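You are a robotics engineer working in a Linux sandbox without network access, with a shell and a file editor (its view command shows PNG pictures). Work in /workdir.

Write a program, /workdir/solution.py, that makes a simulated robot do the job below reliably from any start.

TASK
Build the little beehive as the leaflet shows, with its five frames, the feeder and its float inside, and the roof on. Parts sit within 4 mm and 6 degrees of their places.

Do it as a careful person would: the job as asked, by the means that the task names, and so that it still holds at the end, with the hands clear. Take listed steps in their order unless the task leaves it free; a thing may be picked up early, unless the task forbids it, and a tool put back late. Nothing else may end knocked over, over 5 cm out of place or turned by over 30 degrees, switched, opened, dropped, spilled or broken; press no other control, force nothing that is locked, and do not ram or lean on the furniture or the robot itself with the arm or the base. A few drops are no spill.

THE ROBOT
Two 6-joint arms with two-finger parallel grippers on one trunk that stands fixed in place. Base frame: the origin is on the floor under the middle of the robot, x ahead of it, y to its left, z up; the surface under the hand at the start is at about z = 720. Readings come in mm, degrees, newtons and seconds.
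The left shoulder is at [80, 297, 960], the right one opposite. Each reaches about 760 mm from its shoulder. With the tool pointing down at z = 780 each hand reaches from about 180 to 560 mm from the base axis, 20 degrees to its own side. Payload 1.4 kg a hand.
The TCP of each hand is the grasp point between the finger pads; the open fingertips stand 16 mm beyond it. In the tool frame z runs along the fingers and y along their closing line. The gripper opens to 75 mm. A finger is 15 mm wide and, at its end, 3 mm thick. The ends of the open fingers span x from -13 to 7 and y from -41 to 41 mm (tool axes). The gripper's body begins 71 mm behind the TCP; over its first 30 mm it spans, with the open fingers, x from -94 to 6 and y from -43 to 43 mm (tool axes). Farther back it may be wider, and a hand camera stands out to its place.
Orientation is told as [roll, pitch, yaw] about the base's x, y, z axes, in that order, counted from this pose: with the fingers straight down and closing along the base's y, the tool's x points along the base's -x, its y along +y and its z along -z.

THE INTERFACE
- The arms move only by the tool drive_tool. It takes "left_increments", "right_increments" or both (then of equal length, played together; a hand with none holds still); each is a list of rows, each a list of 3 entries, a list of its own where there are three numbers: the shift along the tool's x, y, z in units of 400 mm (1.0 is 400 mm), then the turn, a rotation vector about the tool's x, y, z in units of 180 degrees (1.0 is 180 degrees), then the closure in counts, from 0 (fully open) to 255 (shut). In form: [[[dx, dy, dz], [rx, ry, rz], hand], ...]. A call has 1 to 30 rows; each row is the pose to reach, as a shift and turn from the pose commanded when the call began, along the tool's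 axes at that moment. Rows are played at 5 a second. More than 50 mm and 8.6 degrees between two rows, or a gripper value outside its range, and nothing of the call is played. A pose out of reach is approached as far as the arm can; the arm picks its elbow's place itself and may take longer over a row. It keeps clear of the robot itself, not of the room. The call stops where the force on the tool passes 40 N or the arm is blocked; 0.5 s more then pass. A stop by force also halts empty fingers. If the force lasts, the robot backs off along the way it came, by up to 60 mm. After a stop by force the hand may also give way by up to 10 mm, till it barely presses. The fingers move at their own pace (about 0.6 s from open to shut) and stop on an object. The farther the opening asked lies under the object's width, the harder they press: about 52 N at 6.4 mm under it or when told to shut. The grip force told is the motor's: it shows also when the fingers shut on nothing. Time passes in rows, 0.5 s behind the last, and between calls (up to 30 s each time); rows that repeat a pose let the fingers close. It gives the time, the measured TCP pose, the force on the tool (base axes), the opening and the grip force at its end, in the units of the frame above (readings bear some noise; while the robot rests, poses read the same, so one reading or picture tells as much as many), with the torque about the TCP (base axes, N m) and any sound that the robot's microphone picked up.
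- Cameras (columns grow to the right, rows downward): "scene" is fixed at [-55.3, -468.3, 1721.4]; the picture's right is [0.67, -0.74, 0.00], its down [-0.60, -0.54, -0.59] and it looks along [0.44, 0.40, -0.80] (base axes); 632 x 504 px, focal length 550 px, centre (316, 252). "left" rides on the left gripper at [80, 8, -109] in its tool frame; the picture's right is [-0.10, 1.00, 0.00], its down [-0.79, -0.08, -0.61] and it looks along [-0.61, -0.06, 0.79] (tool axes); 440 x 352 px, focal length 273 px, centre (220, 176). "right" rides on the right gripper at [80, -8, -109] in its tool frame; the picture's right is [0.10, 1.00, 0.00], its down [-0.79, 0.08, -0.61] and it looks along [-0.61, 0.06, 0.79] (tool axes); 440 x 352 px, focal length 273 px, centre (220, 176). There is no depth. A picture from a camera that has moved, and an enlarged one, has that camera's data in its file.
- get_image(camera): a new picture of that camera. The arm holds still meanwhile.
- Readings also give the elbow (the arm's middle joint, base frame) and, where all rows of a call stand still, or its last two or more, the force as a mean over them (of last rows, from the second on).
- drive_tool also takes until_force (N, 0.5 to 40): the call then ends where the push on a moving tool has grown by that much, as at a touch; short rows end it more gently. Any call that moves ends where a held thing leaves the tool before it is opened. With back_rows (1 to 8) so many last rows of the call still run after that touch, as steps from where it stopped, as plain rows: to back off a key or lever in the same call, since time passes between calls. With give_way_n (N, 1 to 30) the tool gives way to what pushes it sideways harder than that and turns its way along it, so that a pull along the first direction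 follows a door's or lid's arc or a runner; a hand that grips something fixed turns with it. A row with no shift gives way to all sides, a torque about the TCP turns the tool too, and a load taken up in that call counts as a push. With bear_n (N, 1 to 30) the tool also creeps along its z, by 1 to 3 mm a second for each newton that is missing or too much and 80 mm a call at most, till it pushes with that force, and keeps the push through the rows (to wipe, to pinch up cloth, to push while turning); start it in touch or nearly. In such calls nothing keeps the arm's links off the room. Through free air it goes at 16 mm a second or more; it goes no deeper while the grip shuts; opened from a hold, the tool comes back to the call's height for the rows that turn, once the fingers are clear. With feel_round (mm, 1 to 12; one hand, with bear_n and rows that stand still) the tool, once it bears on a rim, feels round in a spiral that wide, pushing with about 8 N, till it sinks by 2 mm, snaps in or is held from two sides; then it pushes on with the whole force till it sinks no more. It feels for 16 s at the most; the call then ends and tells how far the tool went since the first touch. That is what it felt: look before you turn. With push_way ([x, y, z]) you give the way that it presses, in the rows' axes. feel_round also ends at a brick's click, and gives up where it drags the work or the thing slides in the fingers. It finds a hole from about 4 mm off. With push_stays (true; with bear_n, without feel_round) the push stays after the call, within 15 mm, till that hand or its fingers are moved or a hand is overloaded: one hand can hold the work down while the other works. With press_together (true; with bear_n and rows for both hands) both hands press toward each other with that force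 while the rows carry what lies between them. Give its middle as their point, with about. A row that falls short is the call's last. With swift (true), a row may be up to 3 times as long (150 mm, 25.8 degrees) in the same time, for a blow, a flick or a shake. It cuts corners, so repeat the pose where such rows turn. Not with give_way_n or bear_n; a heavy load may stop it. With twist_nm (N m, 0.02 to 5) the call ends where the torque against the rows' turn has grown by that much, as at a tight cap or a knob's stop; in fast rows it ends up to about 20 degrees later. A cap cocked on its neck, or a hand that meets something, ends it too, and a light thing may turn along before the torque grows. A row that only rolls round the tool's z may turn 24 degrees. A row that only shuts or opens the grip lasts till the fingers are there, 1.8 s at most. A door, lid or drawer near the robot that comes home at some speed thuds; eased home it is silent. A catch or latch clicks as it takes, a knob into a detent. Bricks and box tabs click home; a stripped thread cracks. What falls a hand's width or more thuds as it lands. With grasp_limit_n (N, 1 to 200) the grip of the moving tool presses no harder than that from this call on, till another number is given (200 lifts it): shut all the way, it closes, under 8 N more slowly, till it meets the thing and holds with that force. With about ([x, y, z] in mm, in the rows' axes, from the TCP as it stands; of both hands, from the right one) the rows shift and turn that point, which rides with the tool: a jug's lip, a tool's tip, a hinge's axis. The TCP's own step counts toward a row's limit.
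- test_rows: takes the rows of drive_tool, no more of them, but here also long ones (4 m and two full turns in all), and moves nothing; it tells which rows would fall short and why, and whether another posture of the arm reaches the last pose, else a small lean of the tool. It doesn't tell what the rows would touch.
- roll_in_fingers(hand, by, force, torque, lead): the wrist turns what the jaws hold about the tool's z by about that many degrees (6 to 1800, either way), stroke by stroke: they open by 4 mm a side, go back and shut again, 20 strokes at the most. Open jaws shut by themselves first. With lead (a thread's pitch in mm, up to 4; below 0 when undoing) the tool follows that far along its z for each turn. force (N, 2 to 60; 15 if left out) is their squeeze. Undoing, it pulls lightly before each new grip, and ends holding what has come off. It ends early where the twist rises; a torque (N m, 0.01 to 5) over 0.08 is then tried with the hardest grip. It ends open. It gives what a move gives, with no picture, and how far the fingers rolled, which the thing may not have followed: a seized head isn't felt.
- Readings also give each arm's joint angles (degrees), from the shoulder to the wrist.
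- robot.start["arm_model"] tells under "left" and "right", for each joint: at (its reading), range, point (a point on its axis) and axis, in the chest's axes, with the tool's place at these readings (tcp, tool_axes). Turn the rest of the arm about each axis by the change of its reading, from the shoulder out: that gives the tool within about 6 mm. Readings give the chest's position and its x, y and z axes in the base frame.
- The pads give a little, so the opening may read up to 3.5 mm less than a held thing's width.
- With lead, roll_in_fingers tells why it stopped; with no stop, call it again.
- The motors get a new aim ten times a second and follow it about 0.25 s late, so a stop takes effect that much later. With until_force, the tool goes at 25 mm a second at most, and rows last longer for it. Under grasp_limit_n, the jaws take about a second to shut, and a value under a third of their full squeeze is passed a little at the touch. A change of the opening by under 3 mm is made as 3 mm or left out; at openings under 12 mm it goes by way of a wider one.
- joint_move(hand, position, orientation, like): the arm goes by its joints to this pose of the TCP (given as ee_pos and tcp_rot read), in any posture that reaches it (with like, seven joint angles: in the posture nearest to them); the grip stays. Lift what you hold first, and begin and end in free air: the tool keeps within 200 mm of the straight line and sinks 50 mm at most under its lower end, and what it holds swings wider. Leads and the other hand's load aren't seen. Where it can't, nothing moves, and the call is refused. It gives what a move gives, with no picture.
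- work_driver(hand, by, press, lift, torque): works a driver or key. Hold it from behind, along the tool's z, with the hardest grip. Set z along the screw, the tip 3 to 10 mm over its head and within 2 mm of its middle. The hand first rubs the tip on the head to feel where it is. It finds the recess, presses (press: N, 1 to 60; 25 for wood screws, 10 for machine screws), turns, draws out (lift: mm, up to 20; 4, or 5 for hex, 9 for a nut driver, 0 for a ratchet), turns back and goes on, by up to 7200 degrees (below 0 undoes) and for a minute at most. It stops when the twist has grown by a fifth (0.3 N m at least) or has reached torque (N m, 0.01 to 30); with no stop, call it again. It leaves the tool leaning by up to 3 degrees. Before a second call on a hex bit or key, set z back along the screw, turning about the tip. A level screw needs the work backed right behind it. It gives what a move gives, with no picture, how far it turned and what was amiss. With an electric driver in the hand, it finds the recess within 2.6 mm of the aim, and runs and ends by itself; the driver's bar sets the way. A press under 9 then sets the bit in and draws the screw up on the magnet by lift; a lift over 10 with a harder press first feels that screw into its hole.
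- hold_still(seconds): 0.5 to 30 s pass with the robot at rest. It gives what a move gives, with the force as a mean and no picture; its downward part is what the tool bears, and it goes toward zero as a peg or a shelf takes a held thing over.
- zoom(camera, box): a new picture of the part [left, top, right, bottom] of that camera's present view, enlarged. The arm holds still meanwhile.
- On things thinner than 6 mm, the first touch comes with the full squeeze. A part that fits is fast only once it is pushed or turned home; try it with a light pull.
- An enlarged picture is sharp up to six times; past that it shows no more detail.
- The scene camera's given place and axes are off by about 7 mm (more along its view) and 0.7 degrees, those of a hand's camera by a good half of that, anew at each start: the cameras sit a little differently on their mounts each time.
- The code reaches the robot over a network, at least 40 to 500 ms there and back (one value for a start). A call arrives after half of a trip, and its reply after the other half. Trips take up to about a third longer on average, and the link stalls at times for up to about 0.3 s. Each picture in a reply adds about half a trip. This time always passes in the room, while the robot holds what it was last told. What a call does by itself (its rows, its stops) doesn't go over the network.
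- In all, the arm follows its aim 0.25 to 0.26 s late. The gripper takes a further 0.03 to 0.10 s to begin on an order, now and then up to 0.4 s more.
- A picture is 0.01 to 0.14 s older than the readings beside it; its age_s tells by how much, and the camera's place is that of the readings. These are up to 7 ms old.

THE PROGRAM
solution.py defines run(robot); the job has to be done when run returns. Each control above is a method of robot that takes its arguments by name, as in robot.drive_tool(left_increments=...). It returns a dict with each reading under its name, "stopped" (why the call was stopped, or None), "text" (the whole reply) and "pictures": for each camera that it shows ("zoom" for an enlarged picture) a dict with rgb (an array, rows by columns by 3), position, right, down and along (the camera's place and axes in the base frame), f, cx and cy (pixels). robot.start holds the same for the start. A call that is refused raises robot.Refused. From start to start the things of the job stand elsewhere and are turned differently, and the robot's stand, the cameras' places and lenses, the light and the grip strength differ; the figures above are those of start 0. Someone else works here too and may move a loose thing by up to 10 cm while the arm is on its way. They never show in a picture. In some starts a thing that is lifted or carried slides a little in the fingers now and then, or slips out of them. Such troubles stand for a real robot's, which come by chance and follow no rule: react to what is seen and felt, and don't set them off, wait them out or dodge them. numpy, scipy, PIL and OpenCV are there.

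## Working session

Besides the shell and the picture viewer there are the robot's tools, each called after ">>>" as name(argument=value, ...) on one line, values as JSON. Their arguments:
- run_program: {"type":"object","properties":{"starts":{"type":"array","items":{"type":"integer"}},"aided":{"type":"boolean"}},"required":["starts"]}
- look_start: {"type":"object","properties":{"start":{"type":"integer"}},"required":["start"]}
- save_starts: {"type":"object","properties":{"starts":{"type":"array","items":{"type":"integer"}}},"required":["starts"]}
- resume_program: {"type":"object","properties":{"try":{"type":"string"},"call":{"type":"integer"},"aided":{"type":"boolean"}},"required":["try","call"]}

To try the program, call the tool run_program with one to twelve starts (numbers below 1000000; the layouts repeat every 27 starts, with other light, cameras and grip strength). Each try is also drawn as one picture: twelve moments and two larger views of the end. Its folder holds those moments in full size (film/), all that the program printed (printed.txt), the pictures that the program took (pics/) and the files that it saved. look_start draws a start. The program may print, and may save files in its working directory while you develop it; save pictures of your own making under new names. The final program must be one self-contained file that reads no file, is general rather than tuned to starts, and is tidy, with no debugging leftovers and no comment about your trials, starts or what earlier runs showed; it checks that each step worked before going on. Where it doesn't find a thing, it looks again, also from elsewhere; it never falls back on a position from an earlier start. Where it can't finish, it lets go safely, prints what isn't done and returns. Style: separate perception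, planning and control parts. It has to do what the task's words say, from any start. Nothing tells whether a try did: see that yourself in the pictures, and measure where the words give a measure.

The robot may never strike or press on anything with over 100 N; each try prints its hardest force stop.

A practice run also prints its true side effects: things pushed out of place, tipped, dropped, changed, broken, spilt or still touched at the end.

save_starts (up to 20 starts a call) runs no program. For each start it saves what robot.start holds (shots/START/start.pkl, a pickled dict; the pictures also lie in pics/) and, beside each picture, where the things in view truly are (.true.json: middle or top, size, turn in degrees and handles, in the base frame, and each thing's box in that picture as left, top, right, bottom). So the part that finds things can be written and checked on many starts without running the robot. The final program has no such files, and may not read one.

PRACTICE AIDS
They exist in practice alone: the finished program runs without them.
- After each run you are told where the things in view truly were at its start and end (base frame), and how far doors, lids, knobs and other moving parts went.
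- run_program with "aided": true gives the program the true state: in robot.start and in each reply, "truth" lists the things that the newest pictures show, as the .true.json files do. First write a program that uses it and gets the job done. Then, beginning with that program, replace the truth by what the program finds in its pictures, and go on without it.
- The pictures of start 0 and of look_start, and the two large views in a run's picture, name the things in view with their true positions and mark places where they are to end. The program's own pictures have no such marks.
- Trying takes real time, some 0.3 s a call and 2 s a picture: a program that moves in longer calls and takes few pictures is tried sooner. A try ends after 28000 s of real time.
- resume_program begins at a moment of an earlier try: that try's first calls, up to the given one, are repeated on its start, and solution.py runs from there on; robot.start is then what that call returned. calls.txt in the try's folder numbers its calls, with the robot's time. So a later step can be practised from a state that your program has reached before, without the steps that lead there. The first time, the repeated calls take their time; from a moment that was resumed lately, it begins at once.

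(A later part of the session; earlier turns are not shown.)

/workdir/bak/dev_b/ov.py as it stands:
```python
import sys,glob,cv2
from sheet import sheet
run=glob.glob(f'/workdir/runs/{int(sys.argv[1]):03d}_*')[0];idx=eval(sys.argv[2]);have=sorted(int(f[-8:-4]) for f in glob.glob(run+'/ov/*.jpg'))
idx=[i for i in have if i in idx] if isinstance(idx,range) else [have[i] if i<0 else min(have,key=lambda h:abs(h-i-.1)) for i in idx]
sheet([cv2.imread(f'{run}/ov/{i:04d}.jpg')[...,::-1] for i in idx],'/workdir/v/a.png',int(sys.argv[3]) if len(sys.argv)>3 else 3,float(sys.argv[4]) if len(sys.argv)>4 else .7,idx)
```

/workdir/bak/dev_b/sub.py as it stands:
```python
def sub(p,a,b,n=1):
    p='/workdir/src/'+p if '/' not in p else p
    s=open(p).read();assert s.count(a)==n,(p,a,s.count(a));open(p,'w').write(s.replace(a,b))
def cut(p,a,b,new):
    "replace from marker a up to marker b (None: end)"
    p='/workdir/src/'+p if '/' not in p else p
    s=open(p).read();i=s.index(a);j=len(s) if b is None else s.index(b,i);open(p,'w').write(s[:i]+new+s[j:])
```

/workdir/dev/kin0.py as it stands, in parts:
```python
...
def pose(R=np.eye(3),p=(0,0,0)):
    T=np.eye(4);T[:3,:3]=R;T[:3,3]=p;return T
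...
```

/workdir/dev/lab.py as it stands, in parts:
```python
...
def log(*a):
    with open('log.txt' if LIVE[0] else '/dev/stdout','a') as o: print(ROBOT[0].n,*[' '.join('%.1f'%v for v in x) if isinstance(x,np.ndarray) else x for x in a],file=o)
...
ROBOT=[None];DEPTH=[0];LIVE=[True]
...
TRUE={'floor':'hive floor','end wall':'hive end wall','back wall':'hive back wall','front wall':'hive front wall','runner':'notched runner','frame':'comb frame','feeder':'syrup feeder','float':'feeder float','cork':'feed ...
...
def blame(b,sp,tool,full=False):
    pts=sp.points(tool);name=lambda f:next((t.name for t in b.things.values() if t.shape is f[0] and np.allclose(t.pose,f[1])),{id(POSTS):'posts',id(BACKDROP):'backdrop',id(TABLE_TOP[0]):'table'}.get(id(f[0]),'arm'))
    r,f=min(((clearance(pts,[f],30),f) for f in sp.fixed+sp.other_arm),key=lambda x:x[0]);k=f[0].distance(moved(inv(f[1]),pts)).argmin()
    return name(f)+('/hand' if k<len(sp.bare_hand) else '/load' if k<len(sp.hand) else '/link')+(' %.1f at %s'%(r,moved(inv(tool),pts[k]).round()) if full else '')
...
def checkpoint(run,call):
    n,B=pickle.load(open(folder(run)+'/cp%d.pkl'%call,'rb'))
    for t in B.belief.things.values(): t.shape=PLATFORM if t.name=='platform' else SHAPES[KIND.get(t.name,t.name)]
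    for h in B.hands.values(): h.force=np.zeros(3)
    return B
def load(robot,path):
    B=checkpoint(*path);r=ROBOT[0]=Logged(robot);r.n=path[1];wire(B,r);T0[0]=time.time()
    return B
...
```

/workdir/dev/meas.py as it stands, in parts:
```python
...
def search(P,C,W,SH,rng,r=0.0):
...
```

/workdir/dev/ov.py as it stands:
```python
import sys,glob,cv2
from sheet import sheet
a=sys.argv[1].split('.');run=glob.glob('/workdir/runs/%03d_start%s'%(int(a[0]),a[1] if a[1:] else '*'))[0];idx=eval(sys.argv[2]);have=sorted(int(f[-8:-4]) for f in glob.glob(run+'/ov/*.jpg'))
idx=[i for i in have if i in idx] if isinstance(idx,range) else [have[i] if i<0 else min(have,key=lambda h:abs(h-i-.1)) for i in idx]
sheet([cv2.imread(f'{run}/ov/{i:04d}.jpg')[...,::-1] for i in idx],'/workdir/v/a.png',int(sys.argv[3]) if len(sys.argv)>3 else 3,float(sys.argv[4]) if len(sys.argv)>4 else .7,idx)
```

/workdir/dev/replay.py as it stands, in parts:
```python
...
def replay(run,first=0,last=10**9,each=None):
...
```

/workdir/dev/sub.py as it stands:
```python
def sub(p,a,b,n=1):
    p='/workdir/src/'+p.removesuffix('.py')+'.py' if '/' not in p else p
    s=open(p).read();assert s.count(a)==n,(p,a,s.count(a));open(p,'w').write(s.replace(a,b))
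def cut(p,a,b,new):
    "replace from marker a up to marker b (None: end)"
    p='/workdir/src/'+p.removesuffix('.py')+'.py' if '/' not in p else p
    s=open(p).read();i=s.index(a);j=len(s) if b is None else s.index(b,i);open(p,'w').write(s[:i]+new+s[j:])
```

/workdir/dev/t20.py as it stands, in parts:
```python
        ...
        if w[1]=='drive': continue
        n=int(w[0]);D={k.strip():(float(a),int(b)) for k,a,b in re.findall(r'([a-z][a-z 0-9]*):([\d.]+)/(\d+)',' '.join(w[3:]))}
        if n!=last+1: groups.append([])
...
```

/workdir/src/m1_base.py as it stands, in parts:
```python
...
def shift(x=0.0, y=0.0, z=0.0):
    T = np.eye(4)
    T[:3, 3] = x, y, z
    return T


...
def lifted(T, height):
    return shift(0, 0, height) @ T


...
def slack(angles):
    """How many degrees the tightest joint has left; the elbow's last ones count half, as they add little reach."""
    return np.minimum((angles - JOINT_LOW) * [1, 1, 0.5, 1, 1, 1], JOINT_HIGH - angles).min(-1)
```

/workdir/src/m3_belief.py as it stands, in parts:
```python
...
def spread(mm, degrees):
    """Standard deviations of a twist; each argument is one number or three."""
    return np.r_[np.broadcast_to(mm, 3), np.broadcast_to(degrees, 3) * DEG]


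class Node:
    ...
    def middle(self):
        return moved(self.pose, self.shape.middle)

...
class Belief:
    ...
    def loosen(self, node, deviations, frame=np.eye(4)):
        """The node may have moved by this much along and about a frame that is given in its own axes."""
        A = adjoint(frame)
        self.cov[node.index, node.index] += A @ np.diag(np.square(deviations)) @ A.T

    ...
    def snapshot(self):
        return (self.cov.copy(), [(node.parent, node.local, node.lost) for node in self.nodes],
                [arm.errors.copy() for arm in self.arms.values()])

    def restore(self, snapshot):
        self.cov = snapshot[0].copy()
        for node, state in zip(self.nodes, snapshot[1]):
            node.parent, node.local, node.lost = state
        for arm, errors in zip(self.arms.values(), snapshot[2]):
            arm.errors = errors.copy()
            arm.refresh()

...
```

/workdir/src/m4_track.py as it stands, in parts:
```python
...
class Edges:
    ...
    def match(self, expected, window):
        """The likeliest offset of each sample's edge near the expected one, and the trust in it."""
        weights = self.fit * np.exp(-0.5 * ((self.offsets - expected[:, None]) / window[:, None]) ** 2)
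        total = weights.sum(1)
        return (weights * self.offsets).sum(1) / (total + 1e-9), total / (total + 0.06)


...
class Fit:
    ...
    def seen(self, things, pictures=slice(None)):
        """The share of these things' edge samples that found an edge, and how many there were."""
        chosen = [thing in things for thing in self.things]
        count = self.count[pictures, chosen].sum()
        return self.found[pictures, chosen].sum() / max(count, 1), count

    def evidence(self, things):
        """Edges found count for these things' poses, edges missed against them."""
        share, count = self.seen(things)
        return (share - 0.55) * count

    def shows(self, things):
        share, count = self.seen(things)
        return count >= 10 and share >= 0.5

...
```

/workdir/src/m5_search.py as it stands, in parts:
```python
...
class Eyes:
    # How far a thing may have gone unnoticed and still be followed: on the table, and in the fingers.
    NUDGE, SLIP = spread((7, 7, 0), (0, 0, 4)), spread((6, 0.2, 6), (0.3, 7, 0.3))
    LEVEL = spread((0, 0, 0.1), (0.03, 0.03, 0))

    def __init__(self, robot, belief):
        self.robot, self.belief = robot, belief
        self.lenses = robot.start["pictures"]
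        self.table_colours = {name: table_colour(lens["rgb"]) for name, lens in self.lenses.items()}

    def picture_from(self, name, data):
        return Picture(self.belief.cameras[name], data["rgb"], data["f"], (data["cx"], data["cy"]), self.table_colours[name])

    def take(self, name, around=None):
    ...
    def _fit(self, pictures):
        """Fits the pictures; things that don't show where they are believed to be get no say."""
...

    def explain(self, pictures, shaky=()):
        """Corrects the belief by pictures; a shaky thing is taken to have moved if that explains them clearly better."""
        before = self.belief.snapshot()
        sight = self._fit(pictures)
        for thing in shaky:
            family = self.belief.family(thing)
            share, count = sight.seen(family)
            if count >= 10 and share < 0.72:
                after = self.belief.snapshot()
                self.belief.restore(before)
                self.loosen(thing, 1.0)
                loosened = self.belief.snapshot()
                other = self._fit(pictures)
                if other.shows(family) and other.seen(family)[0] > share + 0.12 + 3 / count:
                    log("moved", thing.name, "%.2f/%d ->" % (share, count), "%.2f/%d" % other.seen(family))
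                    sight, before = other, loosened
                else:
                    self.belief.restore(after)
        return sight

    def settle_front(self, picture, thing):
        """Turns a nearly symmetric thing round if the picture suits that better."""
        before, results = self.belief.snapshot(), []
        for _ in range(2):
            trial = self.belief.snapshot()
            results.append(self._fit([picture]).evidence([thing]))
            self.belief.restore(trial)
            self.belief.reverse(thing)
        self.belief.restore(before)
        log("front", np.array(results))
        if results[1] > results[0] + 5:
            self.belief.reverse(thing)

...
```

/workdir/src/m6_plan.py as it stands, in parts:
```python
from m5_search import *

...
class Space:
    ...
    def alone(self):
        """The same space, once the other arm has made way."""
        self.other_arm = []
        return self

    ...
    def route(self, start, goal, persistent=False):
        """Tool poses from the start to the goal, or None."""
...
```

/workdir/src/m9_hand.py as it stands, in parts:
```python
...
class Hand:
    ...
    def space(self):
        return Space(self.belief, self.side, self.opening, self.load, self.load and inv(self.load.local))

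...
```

View /workdir/v/a.png

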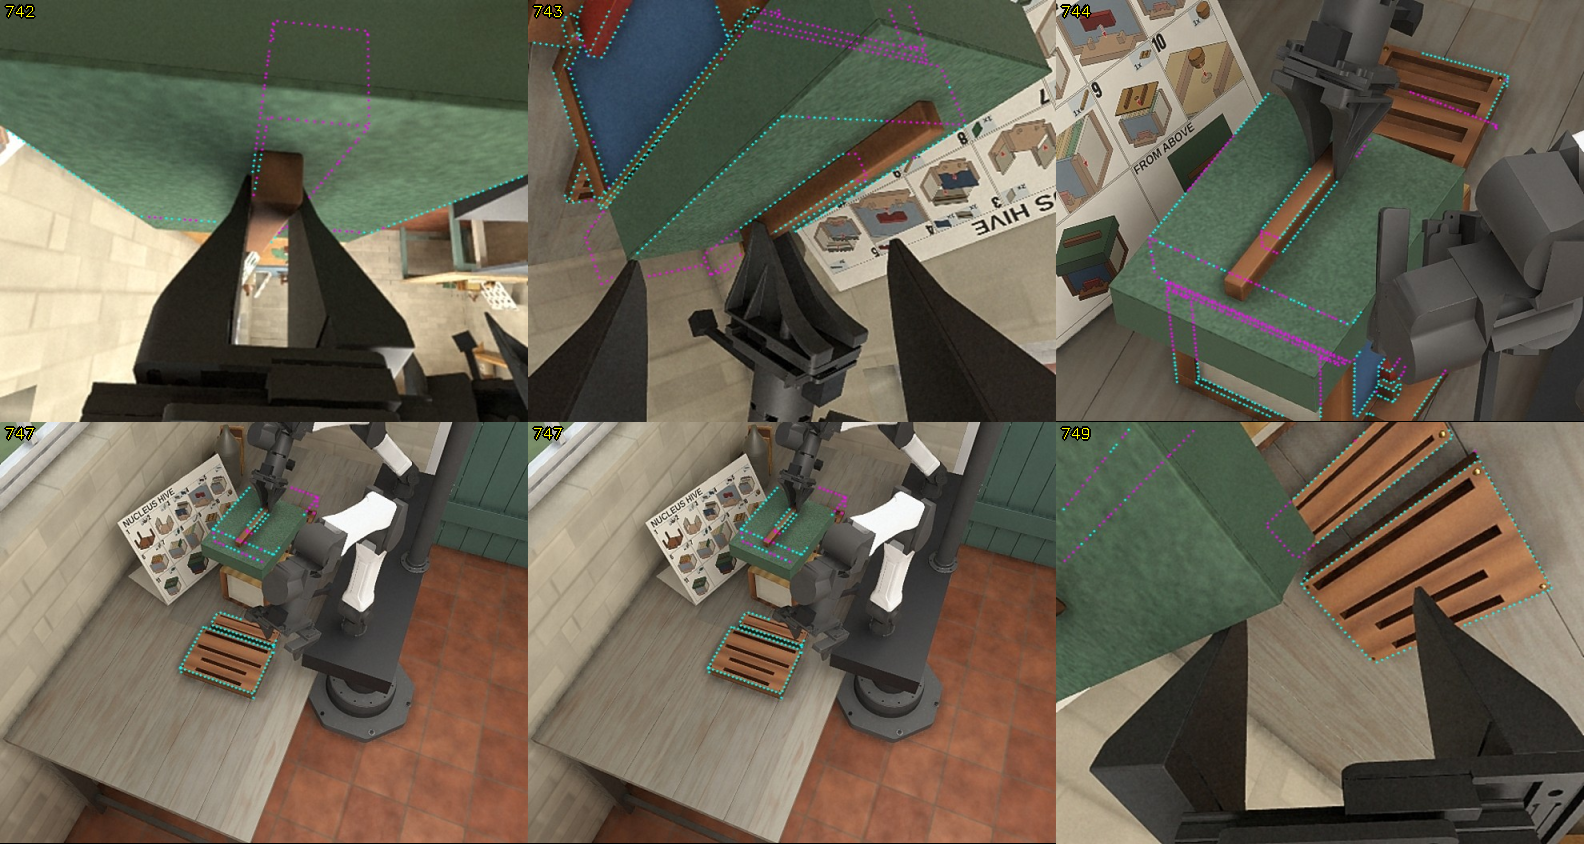

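```bash
cd /workdir; awk '$1>=722 && $1<=738' runs/044_start148/looks.txt | cut -c1-260; cat src/m4_track.py; cd dev; OMP_NUM_THREADS=1 python3 ov.py 44.148 "[725,729,732,735]" 2 1.0
```

```text
722 drive left 8 [227.3, 332.6, 994.5] [1.5, 0.9, 1.6] 74.9  []
723 drive right 3 [389.4, 131.3, 919.2] [-1.3, -2.1, -2.3] 38.3  []
724 drive right 24 [393.2, -415.3, 830.4] [0.9, 0.4, 1.6] 38.3  []
725 right camera 273 roof:0.59/194
726 drive right 4 [392.7, -413.8, 869.4] [0.7, -0.2, -1.7] 38.3  []
727 drive right 2 [425.9, -397.8, 829.5] [-3.0, 0.0, 1.2] 38.3  []
728 right camera 273 roof:0.59/190
729 drive right 2 [428.0, -401.2, 813.3] [-4.1, 0.2, 1.1] 38.3  []
730 drive right 5 [428.2, -402.6, 788.6] [-0.3, 0.7, 1.7] 38.3  []
731 right camera 273 roof:0.46/192
732 drive right 4 [427.9, -401.9, 787.6] [0.3, -0.5, 0.9] 38.3  []
733 right camera 273 roof:0.42/190
734 drive right 4 [428.4, -400.3, 787.7] [0.1, -0.6, 1.5] 38.3  []
735 right camera 273 roof:0.40/197
736 drive right 3 [428.7, -399.8, 786.8] [-3.5, -0.5, 1.2] 17.8  []
737 drive right 9 [421.9, -394.6, 818.1] [1.6, -0.8, -6.3] 17.8  []
738 right camera 273 roof:0.40/181
from m3_belief import *

# ======================================================================================
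# Perception 2: tracking. The shapes' edges are laid over a picture, matched to edges of the
# right colours, and the belief is corrected by what is left between them.
# ======================================================================================


def colour_features(rgb):
    r, g, b = np.moveaxis(np.log(rgb.astype(np.float32) + 12), -1, 0)
    return np.stack([r - g, b - g, (r + g + b) / 3], -1)


def sample(image, uv):
    flat = (uv.reshape(len(uv), -1, 2) - 0.5).astype(np.float32)
    values = cv2.remap(image, flat[..., 0], flat[..., 1], cv2.INTER_LINEAR, borderMode=cv2.BORDER_REPLICATE)
    return values.reshape(uv.shape[:-1] + image.shape[2:])


def cast(shapes, origin, rays):
    """For each ray: how far it gets, which shape it hits (-1: none), the material, and 1 if a side face."""
    depth = np.where(rays[:, 2] < -1e-3, (TABLE - 2 - origin[2]) / np.minimum(rays[:, 2], -1e-3), 1e5)
    owner, material, side = np.full(len(rays), -1), np.zeros(len(rays), int), np.zeros(len(rays), int)
    for k, (shape, T) in enumerate(shapes):
        start, inverse = (origin - T[:3, 3]) @ T[:3, :3], 1 / (T[:3, :3].T @ rays.T + 1e-12)
        a, b = (shape.bounds - start)[..., None] * inverse
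        leave = np.maximum(a, b).min(0)
        near = np.nonzero((np.minimum(a, b).max(0) < np.minimum(leave, depth)) & (leave > 0))[0]
        if not len(near):
            continue
        a, b = ((corner - start).T[..., None] * inverse[:, None, near] for corner in (shape.low, shape.high))
        enter = np.minimum(a, b)
        reach = enter.max(0)
        reach[(reach > np.maximum(a, b).min(0)) | (reach < 0)] = 1e9
        box, column = reach.argmin(0), np.arange(len(near))
        closer = reach[box, column] < depth[near]
        hit, box, column = near[closer], box[closer], column[closer]
        depth[hit], owner[hit], material[hit] = reach[box, column], k, shape.material[box]
        side[hit] = np.abs(T[2, enter[:, box, column].argmax(0)]) < 0.6
    return depth, owner, material, side


class Picture:
    """A picture with its camera, which may be shrunk for coarse work."""

    def __init__(self, camera, rgb, focal, centre, table_colour):
        self.camera, self.rgb, self.focal, self.centre = camera, rgb, focal, np.array(centre, float)
        self.size = np.array(rgb.shape[1::-1])
        self.table_colour = table_colour
        self.smooth = cv2.GaussianBlur(rgb.astype(np.float32), (0, 0), 0.7)

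    def shrunk(self, factor):
        width, height = self.size // factor
        small = cv2.resize(self.rgb[:height * factor, :width * factor], (width, height), interpolation=cv2.INTER_AREA)
        return self if factor == 1 else Picture(self.camera, small, self.focal / factor, self.centre / factor, self.table_colour)

    def colours(self, uv):
        return colour_features(sample(self.smooth, uv)) - self.table_colour

    def project(self, points):
        local = moved(inv(self.camera.pose), points)
        depth = np.maximum(local[..., 2], 1e-3)
        return self.centre + self.focal * local[..., :2] / depth[..., None], depth

    def inside(self, uv, margin=0):
        return ((uv > margin) & (uv < self.size - margin)).all(-1)

    def rays(self, uv):
        """Rays through pixels, scaled so that the way along them is the depth."""
        return np.c_[(uv - self.centre) / self.focal, np.ones(len(uv))] @ self.camera.pose[:3, :3].T

    def cast(self, shapes, uv):
        return cast(shapes, self.camera.pose[:3, 3], self.rays(uv))

    def pixels(self, spacing, low=(0, 0), high=None):
        high = self.size if high is None else high
        return np.stack(np.meshgrid(*(np.arange(a + spacing / 2, b, spacing) for a, b in zip(low, high))), -1)


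def colour_misfit(colours, material, side):
    """Squared distance in hue from a material, in units of its spread, which is wider in the shade.

    Gloss changes how rich a colour shows, so some of that is forgiven.
    """
    expected = COLOUR[material, side]
    hue = expected[..., :2]
    richness = np.clip((colours[..., :2] * hue).sum(-1) / ((hue ** 2).sum(-1) + 1e-6), 0.8, 1.35)
    shade = 1 + 1.6 * np.maximum(np.minimum(expected[..., 2], -0.5) - 0.15 - colours[..., 2], 0)
    return ((colours[..., :2] - richness[..., None] * hue) ** 2).sum(-1) / (COLOUR_SPREAD[material] * shade) ** 2


class Edges:
    """The edge samples that should show in a picture, and the edges found across each of them."""

    SPACING, ASIDE, REACH = 5.0, 1.8, 13

    def __init__(self, picture, things, shapes):
        self.picture = picture
        columns = [self._samples(k, thing) for k, thing in enumerate(things)]
        self.thing, self.edge, self.points, self.uv, self.depth, self.normal = (np.concatenate(c) for c in zip(*columns))
        self.keep(picture.cast(shapes, self.uv)[0] > self.depth - 1.2)
        sides = [picture.cast(shapes, self.uv + sign * self.ASIDE * self.normal) for sign in (-1, 1)]
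        owner, self.material, self.side = (np.stack([s[k] for s in sides], 1) for k in (1, 2, 3))
        contrast = np.diff(COLOUR[self.material, self.side], axis=1)[:, 0]
        self.keep((owner == self.thing[:, None]).any(1) & (self.material != MATERIAL["robot"]).all(1)
                  & ((np.abs(contrast).max(1) > 0.12) | (owner < 0).any(1)))
        if len(self.uv):
            self._find_candidates()

    def keep(self, mask):
        for name, value in vars(self).items():
            if isinstance(value, np.ndarray):
                setattr(self, name, value[mask])

    def _samples(self, k, thing):
        shape, T = thing.shape, thing.pose
        points = moved(T, shape.points)
        uv, depth = self.picture.project(points)
        along = self.picture.project(points + SAMPLE_STEP * shape.along @ T[:3, :3].T)[0] - uv
        length = np.linalg.norm(along, axis=1) + 1e-9
        shown = (depth > 30) & self.picture.inside(uv, 5) & (points[:, 2] > TABLE + 2)
        chosen = shown & (np.diff(np.cumsum(np.minimum(length, self.SPACING) * shown) // self.SPACING, prepend=0) > 0)
        normal = (along / length[:, None])[:, ::-1] * [1, -1]
        return np.full(chosen.sum(), k), (shape.edge + 1000 * k)[chosen], points[chosen], uv[chosen], depth[chosen], normal[chosen]

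    def _find_candidates(self):
        """Across each sample: where the picture has edges, and how well the colours on both sides fit."""
        across = np.arange(-self.REACH - 2, self.REACH + 2.1, 0.5)
        along = self.normal[:, ::-1] * [-1, 1]
        uv = self.uv[:, None] + across[:, None] * self.normal[:, None]
        profile = sum(sample(self.picture.smooth, uv + d * along[:, None]) for d in (-1.5, 0, 1.5)) / 3
        slope = np.linalg.norm(profile[:, 2:] - profile[:, :-2], axis=2)
        before, middle, after = slope[:, 2:-4], slope[:, 3:-3], slope[:, 4:-2]
        strength = middle / (profile[:, 4:-4].mean(2) + 25)
        peak = (middle > before) & (middle >= after) & (strength > 0.025)
        self.offsets = across[4:-4] + 0.25 * (before - after) / np.minimum(before - 2 * middle + after, -1e-6) * peak
        colours = colour_features(profile) - self.picture.table_colour
        both = colours[:, :-8], colours[:, 8:]
        fit = peak * np.minimum(strength / 0.07, 1)
        for k, colour in enumerate(both):
            material, side = self.material[:, k, None], self.side[:, k, None]
            fit = fit * np.maximum(np.exp(-colour_misfit(colour, material, side) / 5), np.where(material == 0, 0.3, 0.01))
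        expected = np.diff(COLOUR[self.material, self.side][..., 2], axis=1)
        self.fit = fit * np.maximum(np.exp(-((both[1] - both[0])[..., 2] - expected) ** 2 / 0.5), 0.15)

    def gradient(self):
        """How each sample moves across its edge (pixels) with a twist of its thing in the base frame."""
        C, picture = self.picture.camera.pose, self.picture
        local = np.c_[self.normal * picture.focal, -((self.uv - picture.centre) * self.normal).sum(1)]
        way = local / self.depth[:, None] @ C[:3, :3].T
        return np.c_[way, np.cross(self.points, way)]

    def match(self, expected, window):
        """The likeliest offset of each sample's edge near the expected one, and the trust in it."""
        weights = self.fit * np.exp(-0.5 * ((self.offsets - expected[:, None]) / window[:, None]) ** 2)
        total = weights.sum(1)
        return (weights * self.offsets).sum(1) / (total + 1e-9), total / (total + 0.06)


class View:
    """One picture's part in a round of fitting: its edge samples as linear functions of the belief."""

    SHAPE_ERROR = 0.2

    def __init__(self, belief, picture, things, others, widest):
        self.edges = edges = Edges(picture, things, [(thing.shape, thing.pose) for thing in things] + others)
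        shown, column = np.unique(edges.thing, return_inverse=True)
        self.D = np.concatenate([belief.relative(things[k], picture.camera) for k in shown] + [np.zeros((0, len(belief.cov)))])
        self.A = np.zeros((len(edges.uv), len(self.D)))
        np.put_along_axis(self.A, 6 * column[:, None] + np.arange(6), edges.gradient(), 1)
        vague = np.sqrt(np.maximum(((self.A @ (self.D @ belief.cov @ self.D.T)) * self.A).sum(1), 0))
        blur = self.SHAPE_ERROR * picture.focal / edges.depth
        self.least = np.hypot(0.72, blur)
        self.window = np.maximum(np.clip(1.5 * vague + 1, 1, min(widest, 7)), self.least)
        self.shared = (0.25 ** 2 + blur ** 2) / 2

    def pull(self, twists, trust):
        """The information and the pull of the edges that match once the things have moved by these twists."""
        offsets, matched = self.edges.match(self.A @ twists, self.window)
        variance = self.window ** 2 / 2 + np.bincount(self.edges.edge, matched)[self.edges.edge] * self.shared
        weighted = self.A.T * (trust[self.edges.thing] * matched / variance)
        self.window = np.maximum(self.window * 0.76, self.least)
        return weighted @ self.A, weighted @ offsets

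    def tally(self, twists, count):
        """For each thing: how many samples found their edge, and how many there are."""
        matched = self.edges.match(self.A @ twists, np.maximum(self.window, 1.15 * self.least))[1]
        return np.bincount(self.edges.thing, matched, count), np.bincount(self.edges.thing, minlength=count)


class Fit:
    """Corrects the belief by pictures: from shrunk ones and wide windows, where it is vague, down to the full ones."""

    def __init__(self, belief, pictures, ignored=()):
        self.belief, self.pictures, self.things = belief, pictures, belief.known()
        self.others = belief.robot_shapes()
        self.trust = np.array([thing not in ignored for thing in self.things])
        self.change, self.gain = np.zeros(len(belief.cov)), None
        self.found, self.count = np.zeros((2, len(pictures), len(self.things)))
        reach = np.array([self._vagueness(picture) for picture in pictures])
        for _ in range(6 if self.things else 0):
            factor = np.clip(np.ceil(reach / 6), 1, 4).astype(int)
            last = reach.max() < 1.6 and self.gain is not None
            self._round([picture.shrunk(f) for picture, f in zip(pictures, factor)], reach / factor)
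            reach = np.minimum(reach / 2.2, np.where(factor == 1, 1.5, 6.0 * (factor - 1)))
            if last or self.gain is None:
                break
        if self.gain is not None:
            D, K = self.gain
            B = belief.cov @ D.T
            belief.cov -= B @ ((K + K.T) / 2) @ B.T

    def _vagueness(self, picture):
        """How far (pixels) the vaguest thing in view may show from where it is believed to be."""
        worst = 0.0
        for thing in self.things:
            middle = thing.middle
            uv, depth = picture.project(middle)
            if picture.inside(uv, -60) and depth > 30:
                A = picture.camera.pose[:3, :2].T @ adjoint(shift(*-middle))[:3] @ self.belief.relative(thing, picture.camera)
                worst = max(worst, np.sqrt(np.diag(A @ self.belief.cov @ A.T).max()) * picture.focal / depth)
        return 1.5 * worst + 1

    def _round(self, pictures, widest):
        views = {k: View(self.belief, picture, self.things, self.others, widest[k]) for k, picture in enumerate(pictures)}
        views = {k: view for k, view in views.items() if len(view.A) >= 6}
        if not views:
            return
        D = np.concatenate([view.D for view in views.values()])
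        S, cuts = D @ self.belief.cov @ D.T, np.cumsum([len(view.D) for view in views.values()])[:-1]
        done, twists = D @ self.change, np.zeros(len(D))
        for _ in range(9):
            blocks, pulls = zip(*(view.pull(part, self.trust) for view, part in zip(views.values(), np.split(twists, cuts))))
            H = linalg.block_diag(*blocks)
            system = np.eye(len(D)) + H @ S
            pull = np.linalg.solve(system, np.concatenate(pulls) + H @ done)
            twists = S @ pull - done
        for (k, view), part in zip(views.items(), np.split(twists, cuts)):
            self.found[k], self.count[k] = view.tally(part, len(self.things))
        change = self.belief.cov @ (D.T @ pull)
        self.belief.correct(change - self.change)
        self.change, self.gain = change, (D, np.linalg.solve(system, H))

    def seen(self, things, pictures=slice(None)):
        """The share of these things' edge samples that found an edge, and how many there were."""
        chosen = [thing in things for thing in self.things]
        count = self.count[pictures, chosen].sum()
        return self.found[pictures, chosen].sum() / max(count, 1), count

    def evidence(self, things):
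        """Edges found count for these things' poses, edges missed against them."""
        share, count = self.seen(things)
        return (share - 0.55) * count

    def shows(self, things):
        share, count = self.seen(things)
        return count >= 10 and share >= 0.5

    def denies(self, things):
        """Whether the things are missing in the pictures as a whole, and no single picture shows them clearly."""
        share, count = self.seen(things)
        singles = [self.seen(things, k) for k in range(len(self.pictures))]
        return count >= 10 and share < 0.5 and not any(count >= 80 and share > 0.65 for share, count in singles)
```

View /workdir/v/a.png

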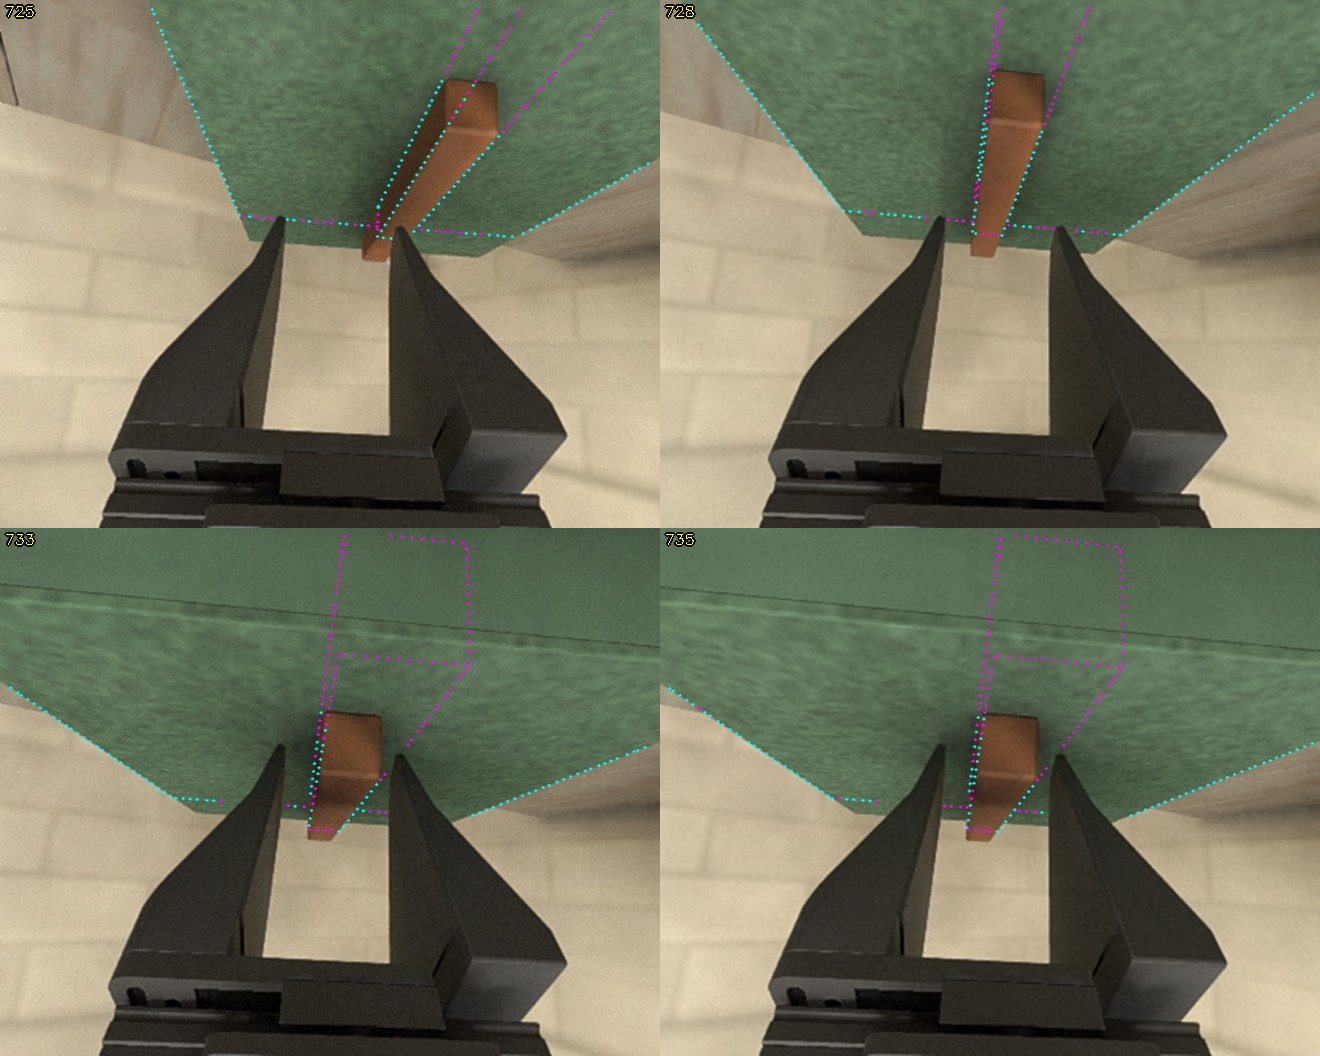

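```bash
cd /workdir/dev; ls; grep -l "ops.bin" *.py; cat replay.py 2>/dev/null | head -70; grep -h -E "moved|seek|hidden" ../runs/04[14]*/log.txt | cut -c1-100 | head -70
```

```text
P.json
__pycache__
ba.py
build.py
cmd.py
colstat.py
cst.py
dbg.py
fake.py
fin.py
fine.py
fing.py
gauge.py
geo.py
k2.py
k3.py
kfit.py
kin0.py
lab.py
meas.py
ov.py
par.sh
pgeo.py
plat.py
probe.py
probe2.py
probe3.py
probe4.py
raw.py
rec.py
replay.py
room.py
scan.py
sheet.py
show.py
sol_main.py
sub.py
sum.py
t1.py
t10.py
t11.py
t12.py
t13.py
t14.py
t15.py
t16.py
t17.py
t18.py
t19.py
t2.py
t20.py
t21.py
t22.py
t23.py
t24.py
t25.py
t26.py
t27.py
t28.py
t29.py
t3.py
t30.py
t31.py
t32.py
t33.py
t4.py
t5.py
t6.py
t7.py
t8.py
t9.py
tl.py
top.py
track.py
cmd.py
lab.py
probe4.py
raw.py
replay.py
t26.py
t31.py
tl.py
"replays a run's belief operations with the present code: replay.py RUN [first call] [last call] [ov]"
from lab import *
def replay(run,first=0,last=10**9,each=None):
    d=folder(run);LIVE[0]=False
    cps=sorted(int(f.split('cp')[-1][:-4]) for f in glob.glob(d+'/cp*.pkl'));c0=max([c for c in cps if c<=first] or cps[:1]);B=checkpoint(run,c0)
    nodes={n.name:n for n in B.belief.nodes}
    class U(pickle.Unpickler):
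        def persistent_load(s,p):
            if p[0]=='pic': return (lambda:Picture(nodes[p[1]],cv2.imdecode(np.frombuffer(p[2],np.uint8),1),p[3],p[4],np.array(p[5],np.float32)))
            return nodes[p[1]] if p[0]=='node' else B.belief.arms[p[1]]
    real=lambda x:[real(y) for y in x] if isinstance(x,list) else x() if callable(x) and x.__name__=='<lambda>' else x
    o=open(d+'/ops.bin','rb');ROBOT[0]=type('R',(),{})
    while True:
        try: n,cls,name,a,k,truth=U(o).load()
        except EOFError: return B
        if n<=c0 and c0: continue
        if n>last: return B
        if name in('observe','seat') and gap(a[0].pose,a[1].pose@a[2])[1]>90:
            F=np.eye(len(B.belief.cov));F[a[0].index,a[0].index]=adjoint(turn('z',180));B.belief.cov=F@B.belief.cov@F.T;a[0].local=a[0].local@turn('z',180)
        ROBOT[0].n=n;r=getattr(B.belief if cls=='Belief' else B.eyes,name)(*real(list(a)),**k)
        if name=='explain' and each: each(B,n,r,truth)
if __name__=='__main__':
    errs=[];ov='ov' in sys.argv;quiet='q' in sys.argv;os.chdir('/tmp')
    def each(B,n,sight,truth):
        if ov: pictures_seen(B.eyes,sight)
        for t in B.belief.known():
            if isinstance(t.parent,ArmModel) and len(sight.pictures)>1:
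                e=true_error(B.belief,t,truth)
                if e is not None: errs.append(e)
                if not quiet: log(t.name,t.parent.name,e,'%.2f/%d'%sight.seen([t]),'hive %.2f/%d'%sight.seen(B.belief.family(B.floor)))
    replay(sys.argv[1],*[int(x) for x in sys.argv[2:] if x.isdigit()],each=each)
    if errs: e=np.abs(errs);print(len(e),'rms',np.sqrt((e**2).mean(0)),'max',e.max(0))
52 NOTE seek cork
58 PRINT the cork has been moved
251 moved entrance block 0.68/53 -> 0.87/54
264 moved floor 0.63/1565 -> 0.79/1571
268 moved entrance block 0.49/176 -> 0.75/172
272 moved floor 0.45/1576 -> 0.81/1584
276 moved floor 0.44/1583 -> 0.81/1617
284 moved floor 0.50/1635 -> 0.81/1708
288 moved floor 0.52/1701 -> 0.82/1686
292 moved floor 0.48/1695 -> 0.81/1687
296 moved floor 0.52/1678 -> 0.82/1674
300 moved floor 0.55/1677 -> 0.81/1725
312 moved floor 0.11/1668 -> 0.80/1655
316 moved floor 0.50/1657 -> 0.81/1672
104 NOTE hidden cork
112 NOTE seek floor
53 NOTE seek cork
53 PRINT the cork has been moved
56 NOTE seek cork
56 PRINT the cork has been moved
231 PRINT the floor has been moved
384 NOTE seek floor
390 NOTE hidden floor
404 NOTE hidden floor
418 NOTE hidden floor
432 NOTE hidden floor
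446 NOTE hidden floor
460 NOTE hidden floor
86 NOTE seek floor
493 moved frame 3 0.67/82 -> 0.83/81
132 NOTE seek floor
581 NOTE seek float
581 PRINT the float has been moved
725 moved roof 0.11/187 -> 0.59/194
725 PRINT the roof has been moved
744 NOTE seek floor
784 moved roof 0.21/467 -> 0.56/369
808 moved roof 0.42/352 -> 0.55/357
838 moved roof 0.33/372 -> 0.52/371
841 moved roof 0.38/371 -> 0.54/367
```

```bash
cd /workdir/dev; cat > t34.py <<'EOF'
"t34.py runs: shares of loose parts in the hand camera just before the grasp, and in hand"
import sys,glob,re,collections,numpy as np
S=collections.defaultdict(list)
for d in sorted(sum((glob.glob('/workdir/runs/%03d_start*'%int(r)) for r in sys.argv[1:]),[])):
    L=[l.rstrip('\n') for l in open(d+'/looks.txt')];looks={int(l.split()[0]):l for l in L if ' camera ' in l[:22]}
    last=None
    for l in open(d+'/log.txt'):
        w=l.split();m=re.match(r'(\d+) reach (\D+?( \d)?) -?\d+\.',l)
        def share(n,name):
            k=re.search(name+r':([\d.]+)/(\d+)',looks.get(n,''));return k and (float(k[1]),int(k[2]),d[-12:],n)
        if m:
            n,name=int(m[1]),m[2]
            if last!=name:
                p=max(k for k in looks if k<n);S[re.sub(r' \d','',name),'sight'].append(share(p,name))
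            last=name
        elif len(w)>2 and w[1]=='in':
            S[re.sub(r' \d','',last),'hand'].append(share(int(w[0]),last));last=None
for k in sorted(S):
    v=sorted(x for x in S[k] if x and x[1]>=10)
    print(k,len(v),'of',len(S[k]),np.percentile([x[0] for x in v],[5,25,50]).round(2) if v else '',[x for x in v[:3]])
EOF
python3 t34.py 41 44
```

```text
('back wall', 'hand') 24 of 24 [0.74 0.84 0.87] [(0.72, 143, '044_start140', 198), (0.73, 141, '044_start138', 197), (0.78, 156, '044_start148', 186)]
('back wall', 'sight') 24 of 24 [0.77 0.8  0.82] [(0.75, 146, '041_start118', 174), (0.77, 168, '041_start113', 218), (0.78, 146, '044_start143', 190)]
('cork', 'hand') 30 of 30 [0.76 0.83 0.88] [(0.76, 27, '044_start141', 690), (0.76, 28, '041_start108', 68), (0.77, 29, '044_start143', 756)]
('cork', 'sight') 30 of 30 [0.82 0.88 0.89] [(0.78, 41, '044_start140', 55), (0.81, 37, '041_start113', 96), (0.84, 14, '044_start143', 78)]
('crown board', 'hand') 25 of 25 [0.81 0.85 0.87] [(0.78, 264, '041_start114', 804), (0.81, 260, '044_start141', 661), (0.81, 326, '041_start108', 737)]
('crown board', 'sight') 25 of 25 [0.88 0.89 0.9 ] [(0.88, 259, '041_start113', 693), (0.88, 307, '044_start135', 667), (0.88, 374, '044_start137', 700)]
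('end wall', 'hand') 48 of 48 [0.67 0.76 0.79] [(0.63, 47, '044_start137', 108), (0.65, 42, '041_start119', 98), (0.67, 42, '044_start144', 127)]
('end wall', 'sight') 60 of 60 [0.79 0.84 0.87] [(0.7, 88, '041_start114', 786), (0.74, 62, '041_start116', 350), (0.75, 65, '041_start116', 180)]
('entrance block', 'hand') 36 of 36 [0.74 0.84 0.89] [(0.73, 55, '041_start116', 371), (0.73, 72, '041_start121', 268), (0.75, 66, '044_start143', 291)]
('entrance block', 'sight') 36 of 36 [0.72 0.75 0.8 ] [(0.71, 55, '041_start114', 363), (0.72, 56, '041_start114', 291), (0.72, 60, '041_start114', 259)]
('feeder', 'hand') 23 of 23 [0.75 0.77 0.78] [(0.74, 106, '044_start137', 615), (0.75, 113, '044_start148', 593), (0.75, 126, '044_start147', 553)]
('feeder', 'sight') 23 of 23 [0.77 0.82 0.83] [(0.74, 143, '044_start140', 623), (0.77, 157, '041_start113', 634), (0.79, 130, '044_start145', 668)]
('float', 'hand') 27 of 27 [0.77 0.82 0.87] [(0.72, 46, '044_start148', 630), (0.76, 48, '041_start110', 616), (0.78, 45, '044_start136', 735)]
('float', 'sight') 27 of 27 [0.77 0.82 0.84] [(0.74, 64, '044_start139', 576), (0.77, 58, '041_start111', 647), (0.77, 59, '044_start138', 678)]
('floor', 'sight') 34 of 35 [0.79 0.84 0.87] [(0.78, 245, '041_start116', 122), (0.79, 164, '041_start118', 223), (0.79, 234, '041_start116', 223)]
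('frame', 'hand') 116 of 116 [0.77 0.81 0.83] [(0.67, 85, '044_start141', 549), (0.74, 77, '044_start147', 356), (0.76, 65, '044_start143', 455)]
('frame', 'sight') 116 of 116 [0.77 0.8  0.83] [(0.72, 82, '044_start145', 583), (0.76, 77, '044_start145', 629), (0.76, 81, '041_start109', 505)]
('front wall', 'hand') 24 of 24 [0.71 0.75 0.8 ] [(0.68, 172, '041_start118', 245), (0.71, 157, '044_start147', 227), (0.72, 161, '041_start108', 205)]
('front wall', 'sight') 24 of 24 [0.65 0.73 0.77] [(0.61, 139, '041_start116', 298), (0.65, 173, '041_start113', 258), (0.68, 179, '044_start141', 245)]
('roof', 'hand') 25 of 25 [0.77 0.81 0.84] [(0.4, 181, '044_start148', 738), (0.77, 157, '041_start114', 887), (0.78, 153, '041_start117', 729)]
('roof', 'sight') 25 of 25 [0.76 0.83 0.86] [(0.59, 190, '044_start148', 728), (0.75, 187, '041_start110', 706), (0.79, 190, '044_start137', 775)]
('runner', 'hand') 48 of 48 [0.83 0.84 0.86] [(0.79, 61, '044_start138', 325), (0.82, 62, '041_start113', 381), (0.83, 58, '041_start113', 352)]
('runner', 'sight') 65 of 65 [0.63 0.77 0.84] [(0.54, 62, '041_start117', 377), (0.56, 59, '044_start143', 439), (0.61, 61, '044_start139', 333)]
```

```bash
cd /workdir/dev; cat > t35.py <<'EOF'
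"t35.py runs: looks whose shaky things fit poorly"
import sys,glob,re,collections,pickle,numpy as np
from tl import *
N=collections.Counter();low=collections.defaultdict(list)
class V(pickle.Unpickler):
    def persistent_load(s,p): return p[1]
for d in sorted(sum((glob.glob('/workdir/runs/%03d_start*'%int(r)) for r in sys.argv[1:]),[])):
    looks={int(l.split()[0]):l for l in open(d+'/looks.txt') if ' camera ' in l[:22]};o=open(d+'/ops.bin','rb');hive={'floor'}
    while True:
        try: n,cls,name,a,k,truth=V(o).load()
        except EOFError: break
        if name in('attach','put'):
            (hive.add if a[1] in hive or a[0]=='floor' else hive.discard)(a[0])
        if name=='explain' and len(a)>1:
            for t in a[1]:
                q=[(float(s),int(c)) for m in range(n-len(a[0])+1,n+1) for nm,s,c in re.findall(r' ([a-z ]+?(?: \d)?):([\d.]+)/(\d+)',looks.get(m,'')) if nm in(hive if t=='floor' else {t})]
                c=sum(x[1] for x in q)
                if c>=10:
                    s=sum(x[0]*x[1] for x in q)/c;key=re.sub(r' \d','',t);N[key]+=1
                    if s<.68: low[key].append((round(s,2),c,d[-3:],n))
for k in N: print(k,N[k],len(low[k]),sum(x[0]<.62 for x in low[k]),sorted(low[k])[:7])
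EOF
OMP_NUM_THREADS=1 python3 t35.py 44
```

```text
wall rack 24 1 0 [(0.67, 56, '138', 57)]
frame rack 24 0 0 []
floor 1585 31 21 [(0.08, 471, '144', 132), (0.49, 560, '148', 744), (0.52, 425, '148', 832), (0.52, 430, '148', 829), (0.52, 592, '148', 823), (0.53, 421, '148', 826), (0.54, 483, '148', 835)]
roof 167 30 30 [(0.31, 476, '148', 781), (0.4, 181, '148', 738), (0.43, 349, '148', 805), (0.45, 350, '148', 802), (0.45, 533, '148', 772), (0.46, 519, '148', 775), (0.46, 525, '148', 760)]
runner rack 12 0 0 []
crown board 111 0 0 []
float 91 5 4 [(0.0, 62, '147', 581), (0.2, 36, '148', 36), (0.52, 60, '141', 639), (0.54, 51, '140', 675), (0.65, 65, '138', 688)]
cork 114 1 1 [(0.48, 24, '148', 52)]
entrance block 120 12 4 [(0.13, 38, '140', 23), (0.51, 112, '143', 345), (0.6, 85, '143', 365), (0.61, 76, '143', 349), (0.62, 69, '143', 369), (0.63, 102, '144', 329), (0.63, 134, '139', 250)]
end wall 224 4 2 [(0.42, 18, '144', 157), (0.46, 22, '144', 154), (0.63, 47, '137', 108), (0.67, 42, '144', 127)]
back wall 116 0 0 []
front wall 108 5 0 [(0.67, 300, '143', 253), (0.67, 301, '143', 265), (0.68, 297, '143', 256), (0.68, 299, '143', 259), (0.68, 300, '143', 262)]
runner 137 2 0 [(0.68, 84, '143', 425), (0.68, 90, '139', 319)]
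frame 550 49 0 [(0.63, 221, '137', 557), (0.64, 264, '140', 487), (0.65, 238, '144', 451), (0.65, 240, '144', 454), (0.65, 257, '147', 532), (0.65, 271, '140', 569), (0.65, 275, '145', 490)]
feeder 110 32 2 [(0.6, 243, '145', 694), (0.61, 209, '145', 709), (0.62, 206, '145', 700), (0.62, 209, '145', 703), (0.63, 209, '145', 697), (0.63, 211, '145', 706), (0.64, 237, '145', 685)]
```

```bash
cd /workdir; cat > /tmp/e3.py <<'EOF'
import sys;sys.path.insert(0,'/workdir/dev')
from sub import *
cut('m5_search','    def explain(self','    def settle_front','''    def _fit_moved(self, pictures, thing, before, local):
        """Fits the pictures anew with a thing at about this pose; gives the fit and the belief before and after it."""
        self.belief.restore(before)
        thing.local = local
        self.loosen(thing, 1.0)
        loosened = self.belief.snapshot()
        return self._fit(pictures), loosened, self.belief.snapshot()

    def explain(self, pictures, shaky=()):
        """Corrects the belief by pictures; a shaky thing is taken to have moved if that explains them clearly better.

        A loose thing that has gone far along one of its axes still matches by some edges, so it is tried along them too.
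        """
        before = self.belief.snapshot()
        sight = self._fit(pictures)
        for thing, (poor, offsets) in itertools.product(shaky, ((0.72, [np.eye(4)]), (0.66, self.ALONG_AXES))):
            family, local, after = self.belief.family(thing), thing.local, self.belief.snapshot()
            share, count = sight.seen(family)
            if count < 10 or share >= poor or (len(offsets) > 1 and not (thing.name in LOOSE and share > 0.3)):
                continue
            trials = [self._fit_moved(pictures, thing, before, local @ offset) for offset in offsets]
            other, loosened, fitted = max(trials, key=lambda trial: trial[0].evidence(family))
            if other.shows(family) and other.seen(family)[0] > share + 0.12 + 3 / count and other.seen(family)[1] > 0.6 * count:
                log("moved", thing.name, len(offsets), "%.2f/%d ->" % (share, count), "%.2f/%d" % other.seen(family))
                sight, before, after = other, loosened, fitted
            self.belief.restore(after)
        return sight

''')
sub('m5_search','''    LEVEL = spread((0, 0, 0.1), (0.03, 0.03, 0))
''','''    LEVEL = spread((0, 0, 0.1), (0.03, 0.03, 0))
    ALONG_AXES = [shift(*far * way) for far in (-84, -62, -40, -20, 20, 40, 62, 84) for way in np.eye(2)]
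''')
EOF
python3 /tmp/e3.py; cd dev; cat > t36.py <<'EOF'
from replay import *
os.chdir('/tmp')
def each(B,n,s,truth):
    t=B.belief.things[sys.argv[4]];u=[x['centre'] for x in truth if x['name']==TRUE.get(t.name,t.name)]
    print(n,'%.2f/%d'%s.seen(B.belief.family(t)),t.middle.round(),u,'%.0fs'%(time.time()-t0),flush=True)
t0=time.time();builtins.log=lambda *a:print(*a)
replay(sys.argv[1],int(sys.argv[2]),int(sys.argv[3]),each)
EOF
OMP_NUM_THREADS=1 python3 t36.py 44.148 721 730 roof; cat > t37.py <<'EOF'
from lab import *
LIVE[0]=False
class R: n=0
ROBOT[0]=R
B=checkpoint('44.148',845);b=B.belief;h=B.hands['right'];t=h.load;sp=h.space();home=B.homes[t][1]
goal=lifted(home,HOVER)@inv(t.local)
print(blame(b,sp,h.pose,True),blame(b,sp,goal,True),h.model.slack(h.pose),h.model.slack(goal),B.hands['left'].pose[:3,3])
for z in (10,30,60,100): print(z,blame(b,sp,lifted(h.pose,z),True),h.model.slack(lifted(h.pose,z)))
print(sp.alone().route(h.pose,goal,True) is not None, B.hands['left'].space().route(B.hands['left'].pose,PARKED['left'],True) is not None)
EOF
OMP_NUM_THREADS=1 python3 t37.py; tail -12 ../runs/044_start148/looks.txt | cut -c1-200
```

```text
moved roof 1 0.11/187 -> 0.59/194
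moved roof 16 0.59/194 -> 0.89/170
725 0.89/170 [ 458. -464.  754.] [[461.0, -463.0, 754.0]] 1s
728 0.87/186 [ 457. -465.  754.] [[461.0, -463.0, 754.0]] 1s
crown board/hand -2.9 at [  85.    8. -103.] table/hand -2.2 at [ 102.  -24. -138.] 20.6976501795219 -17.65507492391859 [ 161.79  580.8  1112.84]
10 end wall 1/hand -2.6 at [ 102.  -24. -103.] 22.63281546654045
30 crown board/hand 9.2 at [ 102.  -24. -103.] 26.606731581900576
60 table/hand 30.0 at [ 102.  -24. -138.] 32.773326054776966
100 table/hand 30.0 at [ 102.  -24. -138.] 41.25027086391941
False True
837 right camera 273 
838 scene camera 2151 front wall:0.85/16 end wall 2:0.00/32 runner rack:0.85/14 floor:0.60/235 roof:0.52/371 entrance block:0.87/62
839 drive right 5 [390.8, 140.2, 917.1] [-1.5, -0.3, 2.0] 17.8  []
840 right camera 273 
841 scene camera 2155 front wall:0.88/16 end wall 2:0.02/32 runner rack:0.86/14 floor:0.60/240 roof:0.54/367 entrance block:0.89/61
842 drive right 5 [390.8, 140.4, 921.8] [-7.1, -12.5, 12.9] 17.8  []
843 drive right 5 [390.8, 138.0, 950.7] [1.5, 1.6, -7.3] 17.8  []
844 drive left 30 [199.9, 554.2, 1114.2] [-1.2, -3.0, -4.0] 74.9  []
845 drive left 3 [162.6, 587.5, 1118.2] [-1.0, -2.1, -1.5] 74.9  []
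846 scene camera 605 wall rack:0.89/63 runner rack:0.85/28 floor:0.07/25 roof:0.51/62 crown board:0.00/15
847 left camera 273 
848 right camera 273 crown board:0.16/51
```

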